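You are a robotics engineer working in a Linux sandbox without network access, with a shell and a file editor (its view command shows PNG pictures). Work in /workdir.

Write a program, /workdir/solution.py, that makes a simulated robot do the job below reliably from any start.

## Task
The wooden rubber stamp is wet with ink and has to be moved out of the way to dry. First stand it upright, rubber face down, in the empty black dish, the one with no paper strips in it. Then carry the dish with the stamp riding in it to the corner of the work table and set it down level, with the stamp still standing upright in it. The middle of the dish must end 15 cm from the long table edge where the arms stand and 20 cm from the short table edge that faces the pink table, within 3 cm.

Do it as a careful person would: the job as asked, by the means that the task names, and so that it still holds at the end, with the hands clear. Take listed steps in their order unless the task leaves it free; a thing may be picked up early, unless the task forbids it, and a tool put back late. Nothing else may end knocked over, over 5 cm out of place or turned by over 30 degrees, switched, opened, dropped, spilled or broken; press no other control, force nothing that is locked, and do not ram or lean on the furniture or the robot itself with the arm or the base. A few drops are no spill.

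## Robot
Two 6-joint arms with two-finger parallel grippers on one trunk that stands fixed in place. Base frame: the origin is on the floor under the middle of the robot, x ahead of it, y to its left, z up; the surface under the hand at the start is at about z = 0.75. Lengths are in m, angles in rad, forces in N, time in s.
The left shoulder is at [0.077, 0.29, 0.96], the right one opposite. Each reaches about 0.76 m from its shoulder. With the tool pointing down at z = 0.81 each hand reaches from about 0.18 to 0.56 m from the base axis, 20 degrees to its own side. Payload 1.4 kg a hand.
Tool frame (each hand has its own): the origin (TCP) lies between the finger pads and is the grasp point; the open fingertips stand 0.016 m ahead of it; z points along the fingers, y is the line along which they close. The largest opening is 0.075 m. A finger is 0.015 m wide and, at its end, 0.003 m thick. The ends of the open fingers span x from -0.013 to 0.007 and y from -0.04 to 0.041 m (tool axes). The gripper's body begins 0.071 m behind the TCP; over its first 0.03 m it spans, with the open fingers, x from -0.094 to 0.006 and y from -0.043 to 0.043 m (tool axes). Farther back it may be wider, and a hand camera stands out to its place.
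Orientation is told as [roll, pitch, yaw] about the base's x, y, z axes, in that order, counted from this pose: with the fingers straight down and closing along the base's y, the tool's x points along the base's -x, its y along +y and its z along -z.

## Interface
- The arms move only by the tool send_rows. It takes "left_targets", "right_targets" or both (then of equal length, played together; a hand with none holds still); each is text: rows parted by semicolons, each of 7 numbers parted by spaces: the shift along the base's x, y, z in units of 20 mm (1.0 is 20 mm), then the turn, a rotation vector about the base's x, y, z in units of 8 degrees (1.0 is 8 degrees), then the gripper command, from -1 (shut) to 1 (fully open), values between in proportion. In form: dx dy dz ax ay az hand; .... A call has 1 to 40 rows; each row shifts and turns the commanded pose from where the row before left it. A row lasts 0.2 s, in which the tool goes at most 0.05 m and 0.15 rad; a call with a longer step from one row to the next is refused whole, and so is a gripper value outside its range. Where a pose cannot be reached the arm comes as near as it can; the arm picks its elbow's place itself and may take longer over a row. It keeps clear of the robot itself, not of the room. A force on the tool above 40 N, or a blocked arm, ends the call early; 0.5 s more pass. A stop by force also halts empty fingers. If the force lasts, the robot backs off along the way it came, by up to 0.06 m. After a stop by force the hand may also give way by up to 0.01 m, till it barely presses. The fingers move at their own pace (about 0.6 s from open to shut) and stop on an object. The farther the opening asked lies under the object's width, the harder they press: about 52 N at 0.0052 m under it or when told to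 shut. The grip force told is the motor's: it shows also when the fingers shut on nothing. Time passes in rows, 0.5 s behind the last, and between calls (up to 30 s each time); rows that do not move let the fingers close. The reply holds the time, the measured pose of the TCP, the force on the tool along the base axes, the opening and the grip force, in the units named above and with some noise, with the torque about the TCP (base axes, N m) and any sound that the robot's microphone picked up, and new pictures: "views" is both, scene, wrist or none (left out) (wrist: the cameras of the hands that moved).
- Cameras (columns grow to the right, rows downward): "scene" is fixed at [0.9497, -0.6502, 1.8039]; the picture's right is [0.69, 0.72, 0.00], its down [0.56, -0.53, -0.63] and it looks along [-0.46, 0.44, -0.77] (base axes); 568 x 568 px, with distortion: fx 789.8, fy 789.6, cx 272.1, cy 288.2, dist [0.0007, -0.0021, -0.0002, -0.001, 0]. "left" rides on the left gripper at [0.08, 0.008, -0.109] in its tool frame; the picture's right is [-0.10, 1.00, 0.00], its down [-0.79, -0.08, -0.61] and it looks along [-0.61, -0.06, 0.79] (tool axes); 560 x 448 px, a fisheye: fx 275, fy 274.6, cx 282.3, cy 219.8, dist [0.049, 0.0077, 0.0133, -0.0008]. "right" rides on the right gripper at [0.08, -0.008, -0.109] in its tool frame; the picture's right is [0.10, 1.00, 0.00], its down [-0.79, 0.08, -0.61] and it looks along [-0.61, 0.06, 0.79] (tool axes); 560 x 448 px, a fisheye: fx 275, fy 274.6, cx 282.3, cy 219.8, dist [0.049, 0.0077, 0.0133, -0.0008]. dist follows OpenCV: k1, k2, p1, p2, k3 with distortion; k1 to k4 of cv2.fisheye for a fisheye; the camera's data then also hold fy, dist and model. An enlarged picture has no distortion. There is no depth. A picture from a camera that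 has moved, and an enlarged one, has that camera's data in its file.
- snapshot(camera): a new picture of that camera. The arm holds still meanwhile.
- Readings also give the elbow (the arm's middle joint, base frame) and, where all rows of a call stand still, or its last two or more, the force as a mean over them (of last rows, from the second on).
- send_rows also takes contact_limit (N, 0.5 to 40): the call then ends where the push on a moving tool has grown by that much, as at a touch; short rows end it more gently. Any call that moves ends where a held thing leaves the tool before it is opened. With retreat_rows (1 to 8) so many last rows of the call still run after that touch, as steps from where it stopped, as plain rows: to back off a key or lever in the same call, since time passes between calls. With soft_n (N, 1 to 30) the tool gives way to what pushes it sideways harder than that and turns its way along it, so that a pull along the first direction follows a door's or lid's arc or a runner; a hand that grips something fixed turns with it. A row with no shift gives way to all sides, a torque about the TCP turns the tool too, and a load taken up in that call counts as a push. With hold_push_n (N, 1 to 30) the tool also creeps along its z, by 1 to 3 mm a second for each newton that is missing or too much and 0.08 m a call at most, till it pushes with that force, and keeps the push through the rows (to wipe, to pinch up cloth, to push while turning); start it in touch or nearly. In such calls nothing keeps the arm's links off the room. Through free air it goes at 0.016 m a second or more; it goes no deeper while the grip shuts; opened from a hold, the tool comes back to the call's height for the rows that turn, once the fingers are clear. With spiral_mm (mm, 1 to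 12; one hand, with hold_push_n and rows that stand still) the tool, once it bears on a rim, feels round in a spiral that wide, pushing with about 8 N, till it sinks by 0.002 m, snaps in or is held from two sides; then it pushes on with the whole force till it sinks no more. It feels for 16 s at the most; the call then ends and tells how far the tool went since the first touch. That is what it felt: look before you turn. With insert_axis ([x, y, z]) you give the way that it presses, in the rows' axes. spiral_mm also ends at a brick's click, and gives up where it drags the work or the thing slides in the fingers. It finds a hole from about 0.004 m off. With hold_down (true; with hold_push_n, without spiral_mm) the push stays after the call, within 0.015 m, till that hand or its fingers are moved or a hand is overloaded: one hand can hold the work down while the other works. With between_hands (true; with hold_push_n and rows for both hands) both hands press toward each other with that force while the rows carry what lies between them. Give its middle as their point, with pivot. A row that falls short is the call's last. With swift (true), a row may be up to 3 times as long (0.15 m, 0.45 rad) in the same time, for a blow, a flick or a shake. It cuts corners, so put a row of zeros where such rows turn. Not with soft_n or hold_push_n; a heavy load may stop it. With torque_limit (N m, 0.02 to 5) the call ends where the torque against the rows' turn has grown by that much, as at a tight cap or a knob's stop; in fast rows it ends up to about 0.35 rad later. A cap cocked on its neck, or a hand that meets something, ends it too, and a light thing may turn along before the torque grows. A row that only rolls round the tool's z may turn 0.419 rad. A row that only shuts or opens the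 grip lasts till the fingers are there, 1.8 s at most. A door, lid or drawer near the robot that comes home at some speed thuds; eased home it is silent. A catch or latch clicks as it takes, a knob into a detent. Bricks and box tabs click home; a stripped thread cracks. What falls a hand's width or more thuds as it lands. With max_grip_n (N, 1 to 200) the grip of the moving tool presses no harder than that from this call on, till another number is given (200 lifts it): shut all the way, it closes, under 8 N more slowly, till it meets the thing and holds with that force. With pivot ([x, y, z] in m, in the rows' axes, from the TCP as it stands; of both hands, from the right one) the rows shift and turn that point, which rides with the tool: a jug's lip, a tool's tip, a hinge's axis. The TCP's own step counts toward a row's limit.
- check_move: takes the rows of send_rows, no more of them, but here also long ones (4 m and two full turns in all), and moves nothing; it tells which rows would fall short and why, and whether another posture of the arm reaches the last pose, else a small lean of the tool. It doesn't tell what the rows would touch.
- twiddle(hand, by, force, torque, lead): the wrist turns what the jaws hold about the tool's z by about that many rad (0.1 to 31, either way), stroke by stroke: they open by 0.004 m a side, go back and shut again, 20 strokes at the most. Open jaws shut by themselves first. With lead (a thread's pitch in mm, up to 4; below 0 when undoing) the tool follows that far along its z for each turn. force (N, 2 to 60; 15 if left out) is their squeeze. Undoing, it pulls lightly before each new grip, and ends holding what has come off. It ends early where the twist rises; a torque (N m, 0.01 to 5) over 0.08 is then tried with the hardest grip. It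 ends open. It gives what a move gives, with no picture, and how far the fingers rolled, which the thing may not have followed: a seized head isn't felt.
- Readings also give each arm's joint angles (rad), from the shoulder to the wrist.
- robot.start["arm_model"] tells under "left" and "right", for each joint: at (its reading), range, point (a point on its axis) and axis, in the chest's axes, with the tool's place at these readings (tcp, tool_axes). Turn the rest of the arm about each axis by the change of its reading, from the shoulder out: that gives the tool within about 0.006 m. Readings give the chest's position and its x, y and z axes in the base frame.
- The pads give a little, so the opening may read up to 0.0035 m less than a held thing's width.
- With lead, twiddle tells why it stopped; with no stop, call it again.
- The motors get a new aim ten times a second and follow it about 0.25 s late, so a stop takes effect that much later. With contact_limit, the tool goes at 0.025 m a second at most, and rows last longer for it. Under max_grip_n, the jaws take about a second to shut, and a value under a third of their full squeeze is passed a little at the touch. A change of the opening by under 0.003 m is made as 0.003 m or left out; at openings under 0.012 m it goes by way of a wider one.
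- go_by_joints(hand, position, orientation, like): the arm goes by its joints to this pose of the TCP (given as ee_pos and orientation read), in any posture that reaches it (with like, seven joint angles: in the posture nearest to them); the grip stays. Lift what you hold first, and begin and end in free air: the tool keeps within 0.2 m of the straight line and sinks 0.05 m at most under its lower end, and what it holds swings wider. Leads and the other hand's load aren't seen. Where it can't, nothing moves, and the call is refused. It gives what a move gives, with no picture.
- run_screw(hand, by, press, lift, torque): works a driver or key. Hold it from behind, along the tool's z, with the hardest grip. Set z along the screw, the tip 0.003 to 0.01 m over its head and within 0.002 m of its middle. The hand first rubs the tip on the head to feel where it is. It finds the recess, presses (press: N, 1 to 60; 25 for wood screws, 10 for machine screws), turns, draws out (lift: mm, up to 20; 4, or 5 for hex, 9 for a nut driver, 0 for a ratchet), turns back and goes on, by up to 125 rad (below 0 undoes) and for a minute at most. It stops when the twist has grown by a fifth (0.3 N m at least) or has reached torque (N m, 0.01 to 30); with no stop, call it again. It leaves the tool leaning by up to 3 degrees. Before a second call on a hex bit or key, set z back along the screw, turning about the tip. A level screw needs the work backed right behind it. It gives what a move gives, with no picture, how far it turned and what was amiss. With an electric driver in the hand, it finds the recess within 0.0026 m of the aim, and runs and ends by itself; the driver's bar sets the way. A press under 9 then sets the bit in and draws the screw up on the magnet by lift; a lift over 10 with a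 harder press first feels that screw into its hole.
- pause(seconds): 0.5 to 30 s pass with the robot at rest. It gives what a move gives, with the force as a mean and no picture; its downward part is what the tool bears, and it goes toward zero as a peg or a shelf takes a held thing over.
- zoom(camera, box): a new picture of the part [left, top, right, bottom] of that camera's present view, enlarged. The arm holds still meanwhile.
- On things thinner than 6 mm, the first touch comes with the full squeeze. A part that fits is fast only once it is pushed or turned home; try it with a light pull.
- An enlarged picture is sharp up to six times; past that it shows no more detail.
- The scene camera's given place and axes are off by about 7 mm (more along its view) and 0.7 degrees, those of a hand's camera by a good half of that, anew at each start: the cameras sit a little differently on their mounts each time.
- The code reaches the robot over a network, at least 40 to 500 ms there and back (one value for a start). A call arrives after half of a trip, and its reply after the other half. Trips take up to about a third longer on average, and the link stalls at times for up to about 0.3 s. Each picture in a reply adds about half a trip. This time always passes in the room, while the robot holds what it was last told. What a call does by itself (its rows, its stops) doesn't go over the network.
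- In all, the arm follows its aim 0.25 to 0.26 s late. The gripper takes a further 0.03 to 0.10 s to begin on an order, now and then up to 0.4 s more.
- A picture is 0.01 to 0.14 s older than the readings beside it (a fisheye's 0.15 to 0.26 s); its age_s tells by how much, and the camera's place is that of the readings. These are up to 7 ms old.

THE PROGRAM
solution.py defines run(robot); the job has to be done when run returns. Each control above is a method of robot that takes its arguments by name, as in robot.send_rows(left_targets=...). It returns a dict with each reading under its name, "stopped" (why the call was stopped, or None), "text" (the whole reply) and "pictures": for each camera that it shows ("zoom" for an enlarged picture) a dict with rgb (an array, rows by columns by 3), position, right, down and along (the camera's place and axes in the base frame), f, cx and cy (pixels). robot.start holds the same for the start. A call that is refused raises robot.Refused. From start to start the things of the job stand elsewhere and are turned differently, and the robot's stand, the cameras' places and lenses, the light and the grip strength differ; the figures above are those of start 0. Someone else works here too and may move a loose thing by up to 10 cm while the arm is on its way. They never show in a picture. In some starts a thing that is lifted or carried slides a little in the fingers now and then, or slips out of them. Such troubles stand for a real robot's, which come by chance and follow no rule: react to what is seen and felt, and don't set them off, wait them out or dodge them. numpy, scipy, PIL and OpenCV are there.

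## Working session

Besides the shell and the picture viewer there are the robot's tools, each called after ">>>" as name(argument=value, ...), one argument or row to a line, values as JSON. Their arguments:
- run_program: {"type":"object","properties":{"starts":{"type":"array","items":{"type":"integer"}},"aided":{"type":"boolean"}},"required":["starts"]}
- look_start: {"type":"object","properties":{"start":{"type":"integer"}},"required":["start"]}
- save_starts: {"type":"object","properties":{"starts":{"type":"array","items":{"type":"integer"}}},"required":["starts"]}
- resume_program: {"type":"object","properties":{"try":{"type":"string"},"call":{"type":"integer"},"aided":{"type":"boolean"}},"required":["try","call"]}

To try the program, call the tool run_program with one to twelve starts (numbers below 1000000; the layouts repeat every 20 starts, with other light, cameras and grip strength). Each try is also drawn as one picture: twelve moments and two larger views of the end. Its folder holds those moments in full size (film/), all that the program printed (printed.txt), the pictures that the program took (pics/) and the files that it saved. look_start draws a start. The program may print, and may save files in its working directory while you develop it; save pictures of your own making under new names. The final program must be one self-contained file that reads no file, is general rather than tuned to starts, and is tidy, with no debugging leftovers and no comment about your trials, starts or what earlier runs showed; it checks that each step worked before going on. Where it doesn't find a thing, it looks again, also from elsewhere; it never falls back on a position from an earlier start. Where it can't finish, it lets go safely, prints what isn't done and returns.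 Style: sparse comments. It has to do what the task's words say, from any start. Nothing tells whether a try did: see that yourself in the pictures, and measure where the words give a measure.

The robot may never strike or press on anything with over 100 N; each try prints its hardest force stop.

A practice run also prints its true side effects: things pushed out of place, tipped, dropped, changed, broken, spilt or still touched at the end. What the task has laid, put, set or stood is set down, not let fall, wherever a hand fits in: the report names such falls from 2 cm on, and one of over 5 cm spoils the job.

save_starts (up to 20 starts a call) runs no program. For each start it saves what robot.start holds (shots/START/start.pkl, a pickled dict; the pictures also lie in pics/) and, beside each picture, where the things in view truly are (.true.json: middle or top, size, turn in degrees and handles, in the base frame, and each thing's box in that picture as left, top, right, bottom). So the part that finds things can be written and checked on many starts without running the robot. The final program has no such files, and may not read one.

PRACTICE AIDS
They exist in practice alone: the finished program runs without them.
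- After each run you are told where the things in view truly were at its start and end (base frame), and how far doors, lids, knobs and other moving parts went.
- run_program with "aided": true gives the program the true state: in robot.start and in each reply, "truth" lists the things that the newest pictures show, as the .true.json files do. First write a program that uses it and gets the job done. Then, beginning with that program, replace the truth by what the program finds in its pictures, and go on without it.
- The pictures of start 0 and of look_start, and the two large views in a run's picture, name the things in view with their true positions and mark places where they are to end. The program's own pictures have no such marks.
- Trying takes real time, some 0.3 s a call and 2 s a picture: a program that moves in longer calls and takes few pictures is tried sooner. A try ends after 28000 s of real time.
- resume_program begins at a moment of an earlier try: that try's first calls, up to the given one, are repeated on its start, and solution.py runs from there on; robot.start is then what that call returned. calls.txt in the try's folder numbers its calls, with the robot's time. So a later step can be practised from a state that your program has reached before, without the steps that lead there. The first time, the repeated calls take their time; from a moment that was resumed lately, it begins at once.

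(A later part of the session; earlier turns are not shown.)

```bash
cd /workdir; ls; ls dev; wc -l dev/*.py solution.py; cat dev/build.sh; cat dev/p1_head.py
```

```text
dev
pics
runs
shots
solution.py
start0
build.sh
calib.py
debug_tail.py
fits.pkl
kin.py
lib.py
p1_head.py
p2_vision.py
p3_arm.py
p4_job.py
t1.py
t2.py
t3.py
t4.py
t5.py
util.py
v0.py
    52 dev/calib.py
    59 dev/debug_tail.py
    39 dev/kin.py
    10 dev/lib.py
   115 dev/p1_head.py
   388 dev/p2_vision.py
   150 dev/p3_arm.py
   424 dev/p4_job.py
    23 dev/t1.py
    13 dev/t2.py
    23 dev/t3.py
    18 dev/t4.py
    10 dev/t5.py
    13 dev/util.py
    97 dev/v0.py
  1136 solution.py
  2570 total
cd /workdir; cat dev/p[0-9]_*.py > solution.py
if [ "$1" = dbg ]; then cat dev/debug_tail.py >> solution.py; [ -n "$2" ] && cat "$2" >> solution.py; fi
python3 -c "import solution" && wc -l solution.py
"""Stand the rubber stamp in the empty dish, then carry the dish to the table's corner."""
from collections import namedtuple

import cv2
import numpy as np
from scipy.ndimage import map_coordinates
from scipy.spatial.transform import Rotation

TABLE_Z = 0.75
FROM_LONG_EDGE, FROM_SHORT_EDGE = 0.15, 0.20

RIM_RADIUS, RIM_TUBE, DISH_HEIGHT, DISH_FLOOR = 0.0505, 0.0032, 0.030, 0.005
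BLOCK_LENGTH, BLOCK_WIDTH, BLOCK_BOTTOM, BLOCK_TOP = 0.062, 0.030, 0.004, 0.022
NECK_PROFILE = [(0.0088, 0.022), (0.0068, 0.0474)]
KNOB_PROFILE = [(0.0068, 0.0474), (0.0143, 0.061), (0.0135, 0.0722), (0.0118, 0.0755), (0.005, 0.078)]
# Sections of a finger: z, back and front x in the tool frame, thickness.
FINGER = [(0.016, -0.0055, 0.006, 0.0027), (0.003, -0.014, 0.0066, 0.0045), (-0.012, -0.028, 0.0066, 0.0072),
          (-0.046, -0.080, 0.007, 0.024)]
FINGERTIP = np.array([0.0, 0.0, FINGER[0][0]])
WIDE_OPEN, PAD_SETBACK = 0.075, 0.0004

KNOB_GRIP = np.array([-0.004, 0.0, 0.059])  # TCP from the stamp's foot: ahead, left, up
RIM_GRIP = np.array([-0.006, 0.0485, 0.026])  # TCP from the dish's foot: ahead, aside, up
RIM_OPENING = 0.020
STAMP_ASIDE = 0.006
STAMP_LIFT, DISH_LIFT = 0.043, 0.028

MAP_CELL = 0.002
SURE = 0.4

UP = np.array([0.0, 0.0, 1.0])
TOOL_DOWN = np.diag([-1.0, 1.0, -1.0])

Pose = namedtuple('Pose', 'p R')
Sight = namedtuple('Sight', 'p R quality')
Grip = namedtuple('Grip', 'cost arm yaw pitch side')


class Trouble(Exception):
    """A step has gone wrong, and the scene has to be looked at anew."""


# ---------------------------------------------------------------- geometry

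def turn(vector):
    return cv2.Rodrigues(np.asarray(vector, float))[0]


def turn_between(a, b):
    return Rotation.from_matrix(b @ a.T).as_rotvec()


def unit(v):
    return v / (np.linalg.norm(v, axis=-1, keepdims=True) + 1e-12)


def heading(v):
    return np.arctan2(v[1], v[0])


def towards(angle):
    return np.array([np.cos(angle), np.sin(angle), 0.0])


def wrap(angle, period=2 * np.pi):
    return (angle + period / 2) % period - period / 2


def lean(R):
    return np.arccos(np.clip(R[2, 2], -1, 1))


def apart(a, b):
    return np.linalg.norm(a[:2] - b[:2])


def ramp(x, low, high):
    return np.clip((x - low) / (high - low), 0, 1)


def lathe(profile):
    a = np.linspace(0, 2 * np.pi, 32, endpoint=False)
    return np.vstack([np.c_[r * np.cos(a), r * np.sin(a), np.full(len(a), z)] for r, z in profile])


def box(xs, ys, zs):
    return np.array([[x, y, z] for x in xs for y in ys for z in zs])


def placed(points, pose):
    return points @ pose.R.T + pose.p


def compose(a, b):
    return Pose(a.p + a.R @ b.p, a.R @ b.R)


def inverse(a):
    return Pose(-a.p @ a.R, a.R.T)


def shifted(pose, by):
    return Pose(pose.p + by, pose.R)


def righting(R):
    """The shortest turn that makes a frame's z axis vertical."""
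    return turn(unit(np.cross(R[:, 2], UP)) * lean(R))


def hand(yaw, pitch):
    """Tool axes with the fingers down, then swung forward by pitch, facing along yaw."""
    return turn(UP * yaw) @ turn([0, -pitch, 0]) @ TOOL_DOWN
```

```bash
cd /workdir; cat dev/p2_vision.py
```

```text
# ---------------------------------------------------------------- pictures

class View:
    """A picture with its camera, and colour maps measured against the table's colour."""

    def __init__(self, picture):
        self.c = np.array(picture['position'], float)
        u, _, vt = np.linalg.svd(np.array([picture['right'], picture['down'], picture['along']], float))
        self.R = u @ vt
        self.f = np.array([picture['f'], picture.get('fy', picture['f'])], float)
        self.mid = np.array([picture['cx'], picture['cy']], float)
        self.fisheye = picture.get('model') == 'fisheye'
        self.dist = np.array(picture.get('dist', np.zeros(5)), float)
        self.size = np.array(picture['rgb'].shape[1::-1])
        self.near = self.c[2] < TABLE_Z + 0.45
        self.covers = []

        self.rgb = cv2.GaussianBlur(picture['rgb'].astype(np.float32), (0, 0), 0.8)
        log = np.log(cv2.GaussianBlur(self.rgb, (0, 0), 0.6) + 8)
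        rg, gb = log[..., 0] - log[..., 1], log[..., 1] - log[..., 2]
        orange = (rg > 0.12) & (gb > 0.25 * rg) & (gb < 1.3 * rg) & (self.rgb[..., 0] > 90)
        if orange.sum() < 100:
            orange[:] = True
        table = np.median(self.rgb[orange], axis=0)
        rg0, gb0 = np.median(rg[orange]), np.median(gb[orange])
        self.light = self.rgb.sum(2) / table.sum()
        yellowness = (self.rgb[..., 1] - self.rgb[..., 2]) / max(table[1] - table[2], 10)
        vivid = np.maximum(ramp(yellowness, 0.65, 0.95), ramp(gb - gb0, 0.08, 0.18))
        self.wood = ramp(gb - rg - (gb0 - rg0), 0.08, 0.20) * vivid
        self.redness = (self.rgb[..., 0] - self.rgb[..., 1]) / max(table[0] - table[1], 10)
        self.black = (1 - ramp(self.redness, 0.22, 0.42)) * (1 - ramp(self.light, 0.6, 0.9))
        self.table = (self.redness > 0.45) & (yellowness > 0.45) & (self.light > 0.3) & (self.wood < 0.5)

    def move(self, by):
        self.c, self.R = placed(self.c, by), self.R @ by.R.T
        self.covers = [(placed(hull, by), margin) for hull, margin in self.covers]

    def local(self, points):
        return (points - self.c) @ self.R.T

    def bend(self, angle):
        k, a2 = self.dist, angle * angle
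        return angle * (1 + a2 * (k[0] + a2 * (k[1] + a2 * (k[2] + a2 * k[3]))))

    def project(self, points):
        q = self.local(points)
        if self.fisheye:
            r = np.hypot(q[..., 0], q[..., 1]) + 1e-12
            xy = q[..., :2] * (self.bend(np.arctan2(r, q[..., 2])) / r)[..., None]
        else:
            z = np.maximum(q[..., 2], 1e-3)
            x, y = q[..., 0] / z, q[..., 1] / z
            k1, k2, p1, p2, k3 = self.dist
            r2 = x * x + y * y
            g = 1 + r2 * (k1 + r2 * (k2 + r2 * k3))
            xy = np.stack([x * g + 2 * p1 * x * y + p2 * (r2 + 2 * x * x),
                           y * g + p1 * (r2 + 2 * y * y) + 2 * p2 * x * y], -1)
        return xy * self.f + self.mid

    def ray(self, pixels):
        xy = (np.asarray(pixels, float) - self.mid) / self.f
        r = np.linalg.norm(xy, axis=-1, keepdims=True) + 1e-12
        angles = np.linspace(0, 1.5, 300)
        a = np.interp(r, self.bend(angles), angles) if self.fisheye else np.arctan(r)
        return np.concatenate([xy / r * np.sin(a), np.cos(a)], -1) @ self.R

    def at_height(self, pixels, z):
        d = self.ray(pixels)
        return self.c + d * (z - self.c[2]) / np.minimum(d[..., 2:], -1e-3)

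    def scale(self, point):
        """Pixels to the metre at a point."""
        return self.f[0] / np.linalg.norm(point - self.c)

    def shows(self, pixels, margin=3):
        ok = np.all((pixels > margin) & (pixels < self.size - 1 - margin), -1)
        return ok & (np.linalg.norm(pixels - self.mid, axis=-1) < 1.12 * self.f[0]) if self.fisheye else ok

    def sample(self, image, pixels):
        return map_coordinates(image, [pixels[..., 1], pixels[..., 0]], order=1, mode='nearest')

    def flat(self, points):
        q = self.local(points)
        return q[:, :2] / np.maximum(q[:, 2:], 1e-3)

    def hull(self, points):
        return points[cv2.convexHull(self.flat(points).astype(np.float32), returnPoints=False)[:, 0]]

    def within(self, points, hull, margin=0.0):
        """Which points appear inside a hull's outline, widened by a margin in metres."""
        corners = self.flat(hull)
        edge = unit(np.roll(corners, -1, 0) - corners)
        d = self.flat(points)[:, None] - corners
        depth = (edge[:, 0] * d[..., 1] - edge[:, 1] * d[..., 0]).min(1)
        return depth > -margin / np.linalg.norm(hull.mean(0) - self.c)

    def trace(self, hull, hiders=(), step=0.0015):
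        """Evenly spaced points round a hull's outline, and the outline's direction at each."""
        edge = np.roll(hull, -1, 0) - hull
        length = np.linalg.norm(np.cross(edge, unit(hull - self.c)), axis=1) + 1e-9
        ends = np.r_[0, np.cumsum(length)]
        s = np.arange(step / 2, ends[-1], step)
        k = np.searchsorted(ends, s) - 1
        points = hull[k] + edge[k] * ((s - ends[k]) / length[k])[:, None]
        keep = np.ones(len(points), bool)
        for other in hiders:
            keep &= ~self.within(points, other, 0.0008)
        return points[keep], edge[k][keep]

    def visible(self, points, directions, hiders=()):
        """The points that nothing covers, their pixels and their outward normals."""
        pixels = self.project(points)
        along = unit(self.project(points + 1e-4 * unit(directions)) - pixels)
        keep = self.shows(pixels)
        for hull, margin in list(self.covers) + list(hiders):
            keep &= ~self.within(points, hull, margin)
        return points[keep], pixels[keep], np.c_[along[:, 1], -along[:, 0]][keep]


def joined(*traces):
    return tuple(np.vstack(part) for part in zip(*traces))


class Stamp:
    block = box((-BLOCK_LENGTH / 2, BLOCK_LENGTH / 2), (-BLOCK_WIDTH / 2, BLOCK_WIDTH / 2), (BLOCK_BOTTOM, BLOCK_TOP))
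    top = box((0.0004 - BLOCK_LENGTH / 2, BLOCK_LENGTH / 2 - 0.0004), (0.0004 - BLOCK_WIDTH / 2, BLOCK_WIDTH / 2 - 0.0004), (BLOCK_TOP - 0.0004,))
    neck, knob = lathe(NECK_PROFILE), lathe(KNOB_PROFILE)
    surface = np.vstack([knob, box(np.linspace(-0.5, 0.5, 17) * BLOCK_LENGTH, np.linspace(-0.5, 0.5, 9) * BLOCK_WIDTH,
                                   (BLOCK_BOTTOM, BLOCK_TOP))])
    middle = 0.035

    def hulls(self, view, pose):
        return [view.hull(placed(part, pose)) for part in (self.block, self.top, self.neck, self.knob)]

    def edges(self, view, pose):
        _, top, neck, knob = self.hulls(view, pose)
        X, T = view.trace(neck, [knob])
        sides = np.abs(unit(T) @ pose.R[:, 2]) > 0.8
        lid = view.trace(knob)
        free = (lid[0] - pose.p) @ pose.R[:, 2] > KNOB_PROFILE[0][1] + 0.001
        return view.visible(*joined(view.trace(top, [neck, knob]), (X[sides], T[sides]), (lid[0][free], lid[1][free])))

    def hiders(self, view, pose):
        return [(hull, 0.002) for hull in self.hulls(view, pose)] if pose else []

    def probes(self, view, pose, gap):
        block, top, neck, knob = self.hulls(view, pose)
        handle = joined(view.trace(neck, [block, knob]), view.trace(knob, [block, neck]))
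        _, inner, n_in = view.visible(*joined(view.trace(top), view.trace(neck, [knob]), view.trace(knob)))
        _, outer, n_out = view.visible(*joined(view.trace(block, [neck, knob]), handle))
        return (view.wood, inner - gap * n_in), (1 - view.wood, outer + gap * n_out)

    def contrast(self, view, lines):
        profile = np.stack([view.sample(view.rgb[..., k], lines) for k in range(3)], -1)
        wood = view.sample(view.wood, lines)
        step = np.linalg.norm(profile[:, :-4] - profile[:, 4:], axis=-1) / 100
        return step * (0.2 + 0.8 * np.maximum(wood[:, :-4], wood[:, 4:]))


class Dish:
    middle = DISH_HEIGHT

    def __init__(self, hiders=()):
        self.hiders = hiders

    def edges(self, view, pose):
        # The glossy rim stops mirroring the table where its reflected ray turns level.
        a = np.linspace(0, 2 * np.pi, 120, endpoint=False)
        out = np.c_[np.cos(a), np.sin(a), 0 * a]
        core = out * RIM_RADIUS + UP * (DISH_HEIGHT - RIM_TUBE)
        sight = (view.c - pose.p) @ pose.R - core
        rise = np.arctan2(sight[:, 2], (sight * out).sum(1))[:, None] / 2
        points = core + RIM_TUBE * (out * np.cos(rise) + UP * np.sin(rise))
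        return view.visible(placed(points, pose), np.cross(out, UP) @ pose.R.T, self.hiders)

    def probes(self, view, pose, gap):
        _, pixels, normals = self.edges(view, pose)
        return (view.black, pixels - 1.5 * gap * normals), (1 - view.black, pixels + 1.5 * gap * normals)

    def contrast(self, view, lines):
        profile = np.minimum(view.sample(view.redness + 0.3 * view.light, lines), 0.8)
        return profile[:, 4:] - profile[:, :-4]


class Fingertips:
    middle = 0.0

    def __init__(self, width):
        self.parts = [finger(width, side, FINGER[:3]) for side in (-1, 1)]

    def edges(self, view, pose):
        X, T = joined(*(view.trace(view.hull(placed(part, pose)), step=0.0007) for part in self.parts))
        low = (X - pose.p) @ pose.R[:, 2] > FINGER[2][0] + 0.004
        return view.visible(X[low], T[low])

    def probes(self, view, pose, gap):
        _, pixels, normals = self.edges(view, pose)
        bright = ramp(view.light, 0.35, 0.6)
        return (1 - bright, pixels - 0.6 * gap * normals), (bright, pixels + gap * normals)

    def contrast(self, view, lines):
        profile = view.sample(view.light, lines)
        return (profile[:, 4:] - profile[:, :-4]) / 2


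def finger(width, side, sections):
    face = width / 2 + PAD_SETBACK
    return np.vstack([box((back, front), (side * face, side * (face + thickness)), (z,))
                      for z, back, front, thickness in sections])


def match(view, shape, pose, shifts=np.zeros((1, 2)), gap=None):
    """How well the colours just inside and outside the outline agree with it, 1 at best."""
    gap = gap or max(1.2, 0.0012 * view.scale(pose.p))
    total = np.full(len(shifts), -1.0)
    for image, pixels in shape.probes(view, pose, gap):
        if len(pixels) < 25:
            return np.zeros(len(shifts))
        at = np.clip(np.rint(pixels[None] + shifts[:, None]), 0, view.size - 1).astype(int)
        total += image[at[..., 1], at[..., 0]].mean(1)
    return total


def slide(view, shape, pose, reach):
    """Shift a pose across the picture to its best match."""
    middle = pose.p + shape.middle * pose.R[:, 2]
    step = max(1.0, 0.0015 * view.scale(middle))
    s = np.arange(-round(reach / 0.0015), round(reach / 0.0015) + 1) * step
    shifts = np.stack(np.meshgrid(s, s), -1).reshape(-1, 2)
    scores = match(view, shape, pose, shifts, 1.2 * step)
    best = scores.argmax()
    moved = view.c + view.ray(view.project(middle) + shifts[best]) * np.linalg.norm(middle - view.c)
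    return Sight(pose.p + moved - middle, pose.R, scores[best])


def refine(view, shape, pose, sigma, prior=None):
    """Pull the outline onto the picture's edges; sigma is the trust in the prior's place and turn."""
    prior = prior or pose
    p, R = pose.p, pose.R
    stiffness = 1 / np.square(sigma)
    for size in (0.003, 0.003, 0.002, 0.002, 0.0015, 0.0015, 0.0012):
        points, pixels, normals = shape.edges(view, Pose(p, R))
        if len(points) < 20:
            return Sight(p, R, 0.0)
        reach = max(2.0, np.round(size * view.scale(p)))
        s = np.arange(-reach - 1.5, reach + 1.6, 0.5)
        response = shape.contrast(view, pixels[:, None] + normals[:, None] * s[:, None])
        s = s[2:-2]
        k = (response * np.exp(-0.5 * (s / reach) ** 2))[:, 1:-1].argmax(1) + 1
        before, peak, after = (response[np.arange(len(k)), k + i] for i in (-1, 0, 1))
        miss = s[k] + 0.5 * np.clip(0.5 * (before - after) / np.minimum(before - 2 * peak + after, -1e-9), -1, 1)
        strength = ramp(peak, 0.04, 0.16)

        motions = list(np.eye(3)) + [np.cross(axis, points - p) for axis in np.eye(3)]
        J = np.stack([((view.project(points + 1e-5 * m) - pixels) * normals).sum(1) / 1e-5 for m in motions], 1)
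        pull = stiffness * np.r_[prior.p - p, turn_between(R, prior.R)]
        x = np.zeros(6)
        for _ in range(4):
            w = strength / (1 + ((miss - J @ x) / (0.25 * reach)) ** 2) / (0.6 * reach) ** 2
            x = np.linalg.solve((J.T * w) @ J + np.diag(stiffness), (J.T * w) @ miss + pull)
        p, R = p + x[:3], turn(x[3:]) @ R
    refine.info = dict(px=pixels, n=normals, d=miss - J @ x, dd=miss, w=strength, J=J, X=points)
    return Sight(p, R, match(view, shape, Pose(p, R))[0])


def locate(view, shape, guesses, reach, depths=(1.0,), sigma=(0.05, 0.05, 0.03, 0.1, 0.1, 1.0)):
    """The best fit near any of the guessed poses, each tried at several distances from the camera."""
    rough = []
    for guess in guesses:
        sight = guess.p + shape.middle * guess.R[:, 2] - view.c
        rough += [slide(view, shape, Pose(guess.p + (k - 1) * sight, guess.R), reach) for k in depths]
    rough.sort(key=lambda s: -s.quality)
    return max((refine(view, shape, s, sigma) for s in rough[:3]), key=lambda s: s.quality)


def from_above(view, image, z):
    """A picture laid flat on the plane at height z, over the part of the room near the arms."""
    x, y = np.meshgrid(np.arange(0.15, 0.95, MAP_CELL), np.arange(-0.70, 0.75, MAP_CELL), indexing='ij')
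    points = np.stack([x, y, np.full(x.shape, z)], -1)
    pixels = view.project(points).astype(np.float32)
    shown = view.shows(pixels) & (view.local(points)[..., 2] > 0.03)
    return cv2.remap(image.astype(np.float32), pixels, None, cv2.INTER_LINEAR) * shown, shown, points


def holds_paper(view, dish):
    """Paper strips show as thin white lines that run across a dish's rim."""
    a = np.linspace(0, 2 * np.pi, 360, endpoint=False)
    radii = RIM_RADIUS + np.linspace(-0.012, 0.012, 9)
    rings = dish.p + UP * DISH_HEIGHT + radii[:, None, None] * np.c_[np.cos(a), np.sin(a), 0 * a]
    white = ramp(view.light, 0.9, 1.1) * (view.redness < 0.35) * (view.wood < 0.3)
    crossing = view.sample(white, view.project(rings)) > 0.5
    return crossing.any(1).all()


def find_dish(view, shape):
    black, shown, points = from_above(view, view.black, TABLE_Z + DISH_HEIGHT)
    r = MAP_CELL * np.hypot(*np.mgrid[-36:37, -36:37])
    score = np.zeros(black.shape, np.float32)
    for radius in np.array([0.92, 1.0, 1.08]) * (RIM_RADIUS + RIM_TUBE):
        inner, outer = ((np.abs(r - radius - d) < 0.003).astype(np.float32) for d in (-0.005, 0.005))
        score = np.maximum(score, cv2.filter2D(black, -1, inner / inner.sum())
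                           + cv2.filter2D(shown - black, -1, outer / outer.sum()) - 1)
    found = []
    for _ in range(3):
        at = np.unravel_index(score.argmax(), score.shape)
        if score[at] < 0.25:
            break
        score[np.linalg.norm(points - points[at], axis=-1) < 0.06] = 0
        dish = locate(view, shape, [Pose(points[at] - UP * DISH_HEIGHT, np.eye(3))], 0.009, (0.92, 0.96, 1.0, 1.04, 1.08))
        if dish.quality > SURE and abs(dish.p[2] - TABLE_Z) < 0.08 and not holds_paper(view, dish):
            found.append(dish)
    return max(found, key=lambda s: s.quality, default=None)


def wood_patches(view):
    """Where on the table there is a patch of wood colour about as large as the stamp."""
    mask = cv2.morphologyEx((view.wood > 0.5).astype(np.uint8), cv2.MORPH_OPEN, np.ones((3, 3)))
    _, _, stats, middles = cv2.connectedComponentsWithStats(cv2.morphologyEx(mask, cv2.MORPH_CLOSE, np.ones((5, 5))))
    patches = []
    for area, middle in zip(stats[1:, cv2.CC_STAT_AREA], middles[1:]):
        point = view.at_height(middle, TABLE_Z + Stamp.middle)
        size = area / view.scale(point) ** 2
        if 0.0005 < size < 0.005 and 0.2 < point[0] < 0.75 and abs(point[1]) < 0.7:
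            patches.append((size, middle))
    return [middle for _, middle in sorted(patches, key=lambda s: abs(s[0] - 0.002))[:3]]


def find_stamp(view):
    found = []
    for pixel in wood_patches(view):
        foot = view.at_height(pixel, TABLE_Z + Stamp.middle) - UP * Stamp.middle
        guesses = [Pose(foot, turn(UP * a)) for a in np.arange(0, np.pi, np.pi / 12)]
        found.append(locate(view, Stamp(), guesses, 0.015, (0.92, 1.0, 1.08) if view.near else (1.0,)))
    return max((s for s in found if s.quality > SURE), key=lambda s: s.quality, default=None)


def table_edge(view, border, facing, inside, outward):
    """The line (normal, offset) through most border points that has the table top on one side."""
    border = border[facing @ outward[:2] > 0.85]
    votes, line = 0.06 / MAP_CELL, None
    for angle in heading(outward) + np.radians(np.arange(-20, 20.1, 0.5)):
        normal = towards(angle)[:2]
        d = border @ normal
        offsets = np.percentile(inside @ normal, 98) + np.arange(0, 0.12, MAP_CELL)
        near = np.abs(d - offsets[:, None]) < 0.003
        k = near.sum(1).argmax()
        if near[k].sum() > votes:
            votes, line = near[k].sum(), (normal, border[near[k]])
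    if line is None:
        return None

    # The top ends where its brightness first falls off; the shaded side may show beyond.
    normal, points = line
    s = np.arange(-0.03, 0.012, 0.001)
    across = points[:, None] + s[:, None] * normal
    pixels = view.project(np.concatenate([across, np.full(across.shape[:2] + (1,), TABLE_Z)], -1))
    profile = view.sample(np.minimum(view.light, view.redness), pixels)
    fall = profile[:, :-4] - profile[:, 4:]
    usual = np.median(fall, axis=0)
    first = np.argmax(usual > 0.4 * usual.max())
    points = points + s[2 + first + fall[:, first:first + 7].argmax(1), None] * normal
    dx, dy, x, y = cv2.fitLine(points.astype(np.float32), cv2.DIST_HUBER, 0.001, 1e-4, 1e-4)[:, 0]
    normal = np.array([dy, -dx]) * np.sign(np.array([dy, -dx]) @ normal)
    return normal, normal @ [x, y]


def find_goal(view):
    """The dish's place, from the edge at the arms and the short edge at the pink table on their right."""
    table, shown, points = from_above(view, view.table, TABLE_Z)
    mask = cv2.morphologyEx((table > 0.5).astype(np.uint8), cv2.MORPH_OPEN, np.ones((7, 7)))
    count, labels, stats, _ = cv2.connectedComponentsWithStats(mask)
    if count < 2:
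        return None
    mask = (labels == 1 + stats[1:, cv2.CC_STAT_AREA].argmax()).astype(np.uint8)
    at = (mask > cv2.erode(mask, np.ones((3, 3)))) & (cv2.erode(shown.astype(np.uint8), np.ones((7, 7))) > 0)
    border = points[at]
    facing = -unit(np.stack(np.gradient(cv2.GaussianBlur(mask.astype(np.float32), (0, 0), 2)), -1)[at])
    free = border[:, 0] < 0.75
    for hull, _ in view.covers:
        free &= ~view.within(border, hull, 0.015)
    edges = [table_edge(view, border[free, :2], facing[free], points[mask > 0][::5, :2], outward)
             for outward in (towards(np.pi), towards(-np.pi / 2))]
    if any(edge is None for edge in edges) or abs(edges[0][0] @ edges[1][0]) > 0.1:
        return None
    normals, offsets = (np.array(part) for part in zip(*edges))
    return np.r_[np.linalg.solve(normals, offsets - [FROM_LONG_EDGE, FROM_SHORT_EDGE]), TABLE_Z]
```

```bash
cd /workdir; cat dev/p3_arm.py
```

```text
# ---------------------------------------------------------------- arms

class Arm:
    """One arm. Its poses are the motors' readings, turned by the skew that its camera has seen."""

    def __init__(self, robot, name):
        self.robot, self.name, self.reading = robot, name, robot.start
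        model = robot.start['arm_model'][name]
        chest = Pose(np.array(robot.start['chest position']), np.array(robot.start['chest axes']).T)
        self.joints = [i for i, axis in enumerate(model['axis']) if np.any(axis)]
        self.at, self.limits, points, axes = (np.array(model[k])[self.joints] for k in ('at', 'range', 'point', 'axis'))
        self.points, self.axes = placed(points, chest), unit(axes @ chest.R.T)
        self.tool = compose(chest, Pose(np.array(model['tcp']), np.array(model['tool_axes']).T))
        self.shoulder = self.points[0]
        self.opening = WIDE_OPEN
        self.skew = np.zeros(3)
        self.mount, self.mount_quality = np.zeros(3), 0.5

    def chain(self, q):
        link, points, axes = Pose(np.zeros(3), np.eye(3)), [], []
        for point, axis, angle in zip(self.points, self.axes, q - self.at):
            points.append(placed(point, link))
            axes.append(link.R @ axis)
            R = turn(axis * angle)
            link = compose(link, Pose(point - R @ point, R))
        return compose(link, self.tool), np.array(points), np.array(axes)

    def strain(self, pose):
        """How awkward a tool pose is for this arm; infinite where it has no reach to spare."""
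        if apart(pose.p, self.shoulder) > 0.70:
            return np.inf
        q = np.array([self.azimuth(pose.p) * self.axes[0, 2], 0.9, 1.3, 0.7, 1.57, 0.0])
        for _ in range(14):
            tool, points, axes = self.chain(q)
            miss = np.r_[pose.p - tool.p, 0.2 * turn_between(tool.R, pose.R)]
            if np.linalg.norm(miss) < 0.001:
                break
            J = np.vstack([np.cross(axes, tool.p - points).T, 0.2 * axes.T])
            step = np.linalg.solve(J.T @ J + 1e-5 * np.eye(6), J.T @ miss)
            q = np.clip(q + step * min(1, 0.6 / np.abs(step).max()), self.limits[:, 0] + 0.15, self.limits[:, 1] - 0.15)
        elbow, swing, roll = q[2], q[4] - np.pi / 2, q[5]
        if np.linalg.norm(miss) > 0.001 or elbow < 0.65:
            return np.inf
        return 6 * max(0, 1.2 - elbow) ** 2 + swing ** 2 + 0.5 * roll ** 2

    def links(self):
        tool, points, _ = self.chain(np.array(self.reading[self.name + '_joint angles'])[self.joints])
        ends = np.vstack([points, tool.p, placed(np.array([0.08, 0, -0.11]), tool)])
        ball = 0.06 * unit(box((-1, 0, 1), (-1, 0, 1), (-1, 0, 1)))
        return [np.vstack([a + ball, b + ball]) for a, b in zip(ends, ends[1:])]

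    def azimuth(self, point):
        return heading(point - self.shoulder)

    def skew_at(self, point):
        return turn(turn(UP * self.azimuth(point)) @ self.skew)

    @property
    def pose(self):
        p = np.array(self.reading[self.name + '_ee_pos'])
        R = Rotation.from_euler('xyz', self.reading[self.name + '_orientation']).as_matrix() @ TOOL_DOWN
        return Pose(p, self.skew_at(p) @ R)

    @property
    def width(self):
        return self.reading[self.name + '_gripper_width']

    def send(self, steps, **options):
        grip = 2 * self.opening / WIDE_OPEN - 1
        rows = [np.r_[step[:3] / 0.02, step[3:] / np.radians(8), grip] for step in steps]
        text = ';'.join(' '.join(f'{x:.4f}' for x in row) for row in rows)
        try:
            self.reading = self.robot.send_rows(**{self.name + '_targets': text}, **options)
        except self.robot.Refused as refusal:
            raise Trouble(f'a move was refused: {refusal}')
        if self.reading['stopped']:
            raise Trouble(f"the {self.name} arm stopped: {self.reading['stopped']}")

    def nudge(self, shift, spin=np.zeros(3), speed=0.05):
        count = int(min(38, 1 + max(np.linalg.norm(shift) / (0.2 * speed), np.linalg.norm(spin) / 0.08)))
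        t = np.linspace(0, 1, count + 1)
        self.send([part * np.r_[shift, spin] for part in np.diff(t * t * (3 - 2 * t))] + [np.zeros(6)])

    def move(self, goal, speed=0.05, within=None):
        """Go straight to a pose; with a tolerance, go on till the soft joints have got there."""
        for _ in range(5 if within else 1):
            now = self.pose
            spin = turn_between(self.skew_at(now.p).T @ now.R, self.skew_at(goal.p).T @ goal.R)
            self.nudge(goal.p - now.p, spin, speed)
            if within and np.linalg.norm(goal.p - self.pose.p) < within:
                break
        if within and np.linalg.norm(goal.p - self.pose.p) > within + 0.01:
            raise Trouble(f'the {self.name} hand does not get where it should')

    def set_opening(self, opening, **options):
        self.opening = opening
        self.send([np.zeros(6)] * 4, **options)

    def lower(self, gap):
        """Lower a held thing that is about gap above its support, till the arm no longer follows."""
        start = self.pose.p
        lag = 0.0
        for _ in range(int((gap + 0.04) / 0.003)):
            before = self.pose.p[2]
            self.nudge(-0.003 * UP)
            lag = max(0.0, lag + 0.003 - (before - self.pose.p[2]))
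            left = gap - (start[2] - self.pose.p[2])
            if lag > 0.006 + 2 * max(0.0, left):
                return
        raise Trouble('the support is not felt')

    def rise(self, z):
        now = self.pose
        if now.p[2] < z:
            self.move(shifted(now, UP * (z - now.p[2])))

    def park(self):
        outward = np.sign(self.shoulder[1]) * 0.55
        goal = Pose(np.r_[(self.shoulder + 0.26 * towards(outward))[:2], TABLE_Z + 0.22], hand(outward / 2, 0.15))
        if np.linalg.norm(goal.p - self.pose.p) > 0.03:
            self.rise(TABLE_Z + 0.12)
            self.move(goal, 0.15)

    def look(self):
        view = View(self.robot.snapshot(camera=self.name)['pictures'][self.name])
        tool = self.pose
        skew = self.skew_at(tool.p)
        view.move(Pose(tool.p - skew @ tool.p, skew))
        if self.mount_quality < 0.9 and self.width > 0.07:
            tips = locate(view, Fingertips(self.width), [tool], 0.012, (0.94, 1.0, 1.06), [0.01] * 3 + [0.002] * 3)
            if tips.quality > self.mount_quality and np.linalg.norm(tips.p - tool.p) < 0.02:
                self.mount, self.mount_quality = (tool.p - tips.p) @ tool.R, tips.quality
        view.c = view.c + tool.R @ self.mount
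        parts = [finger(self.width, side, FINGER[k:k + 2]) for side in (-1, 1) for k in range(3)]
        parts.append(box((-0.094, 0.008), (-0.07, 0.07), (-0.046, -0.12)))
        view.covers = [(view.hull(placed(part, tool)), 0.002) for part in parts]
        return view

    def level_by(self, view, thing):
        """Take a standing thing's axis for the true vertical. Returns the turn that this gives to all in view."""
        R, at = righting(thing.R), self.pose.p
        skew = turn(UP * -self.azimuth(at)) @ turn_between(np.eye(3), R @ self.skew_at(at))
        if np.linalg.norm(skew) > 0.2:
            raise Trouble('a thing that should stand flat is tilted')
        self.skew = skew * [1, 1, 0]
        change = Pose(at - R @ at, R)
        view.move(change)
        return change
```

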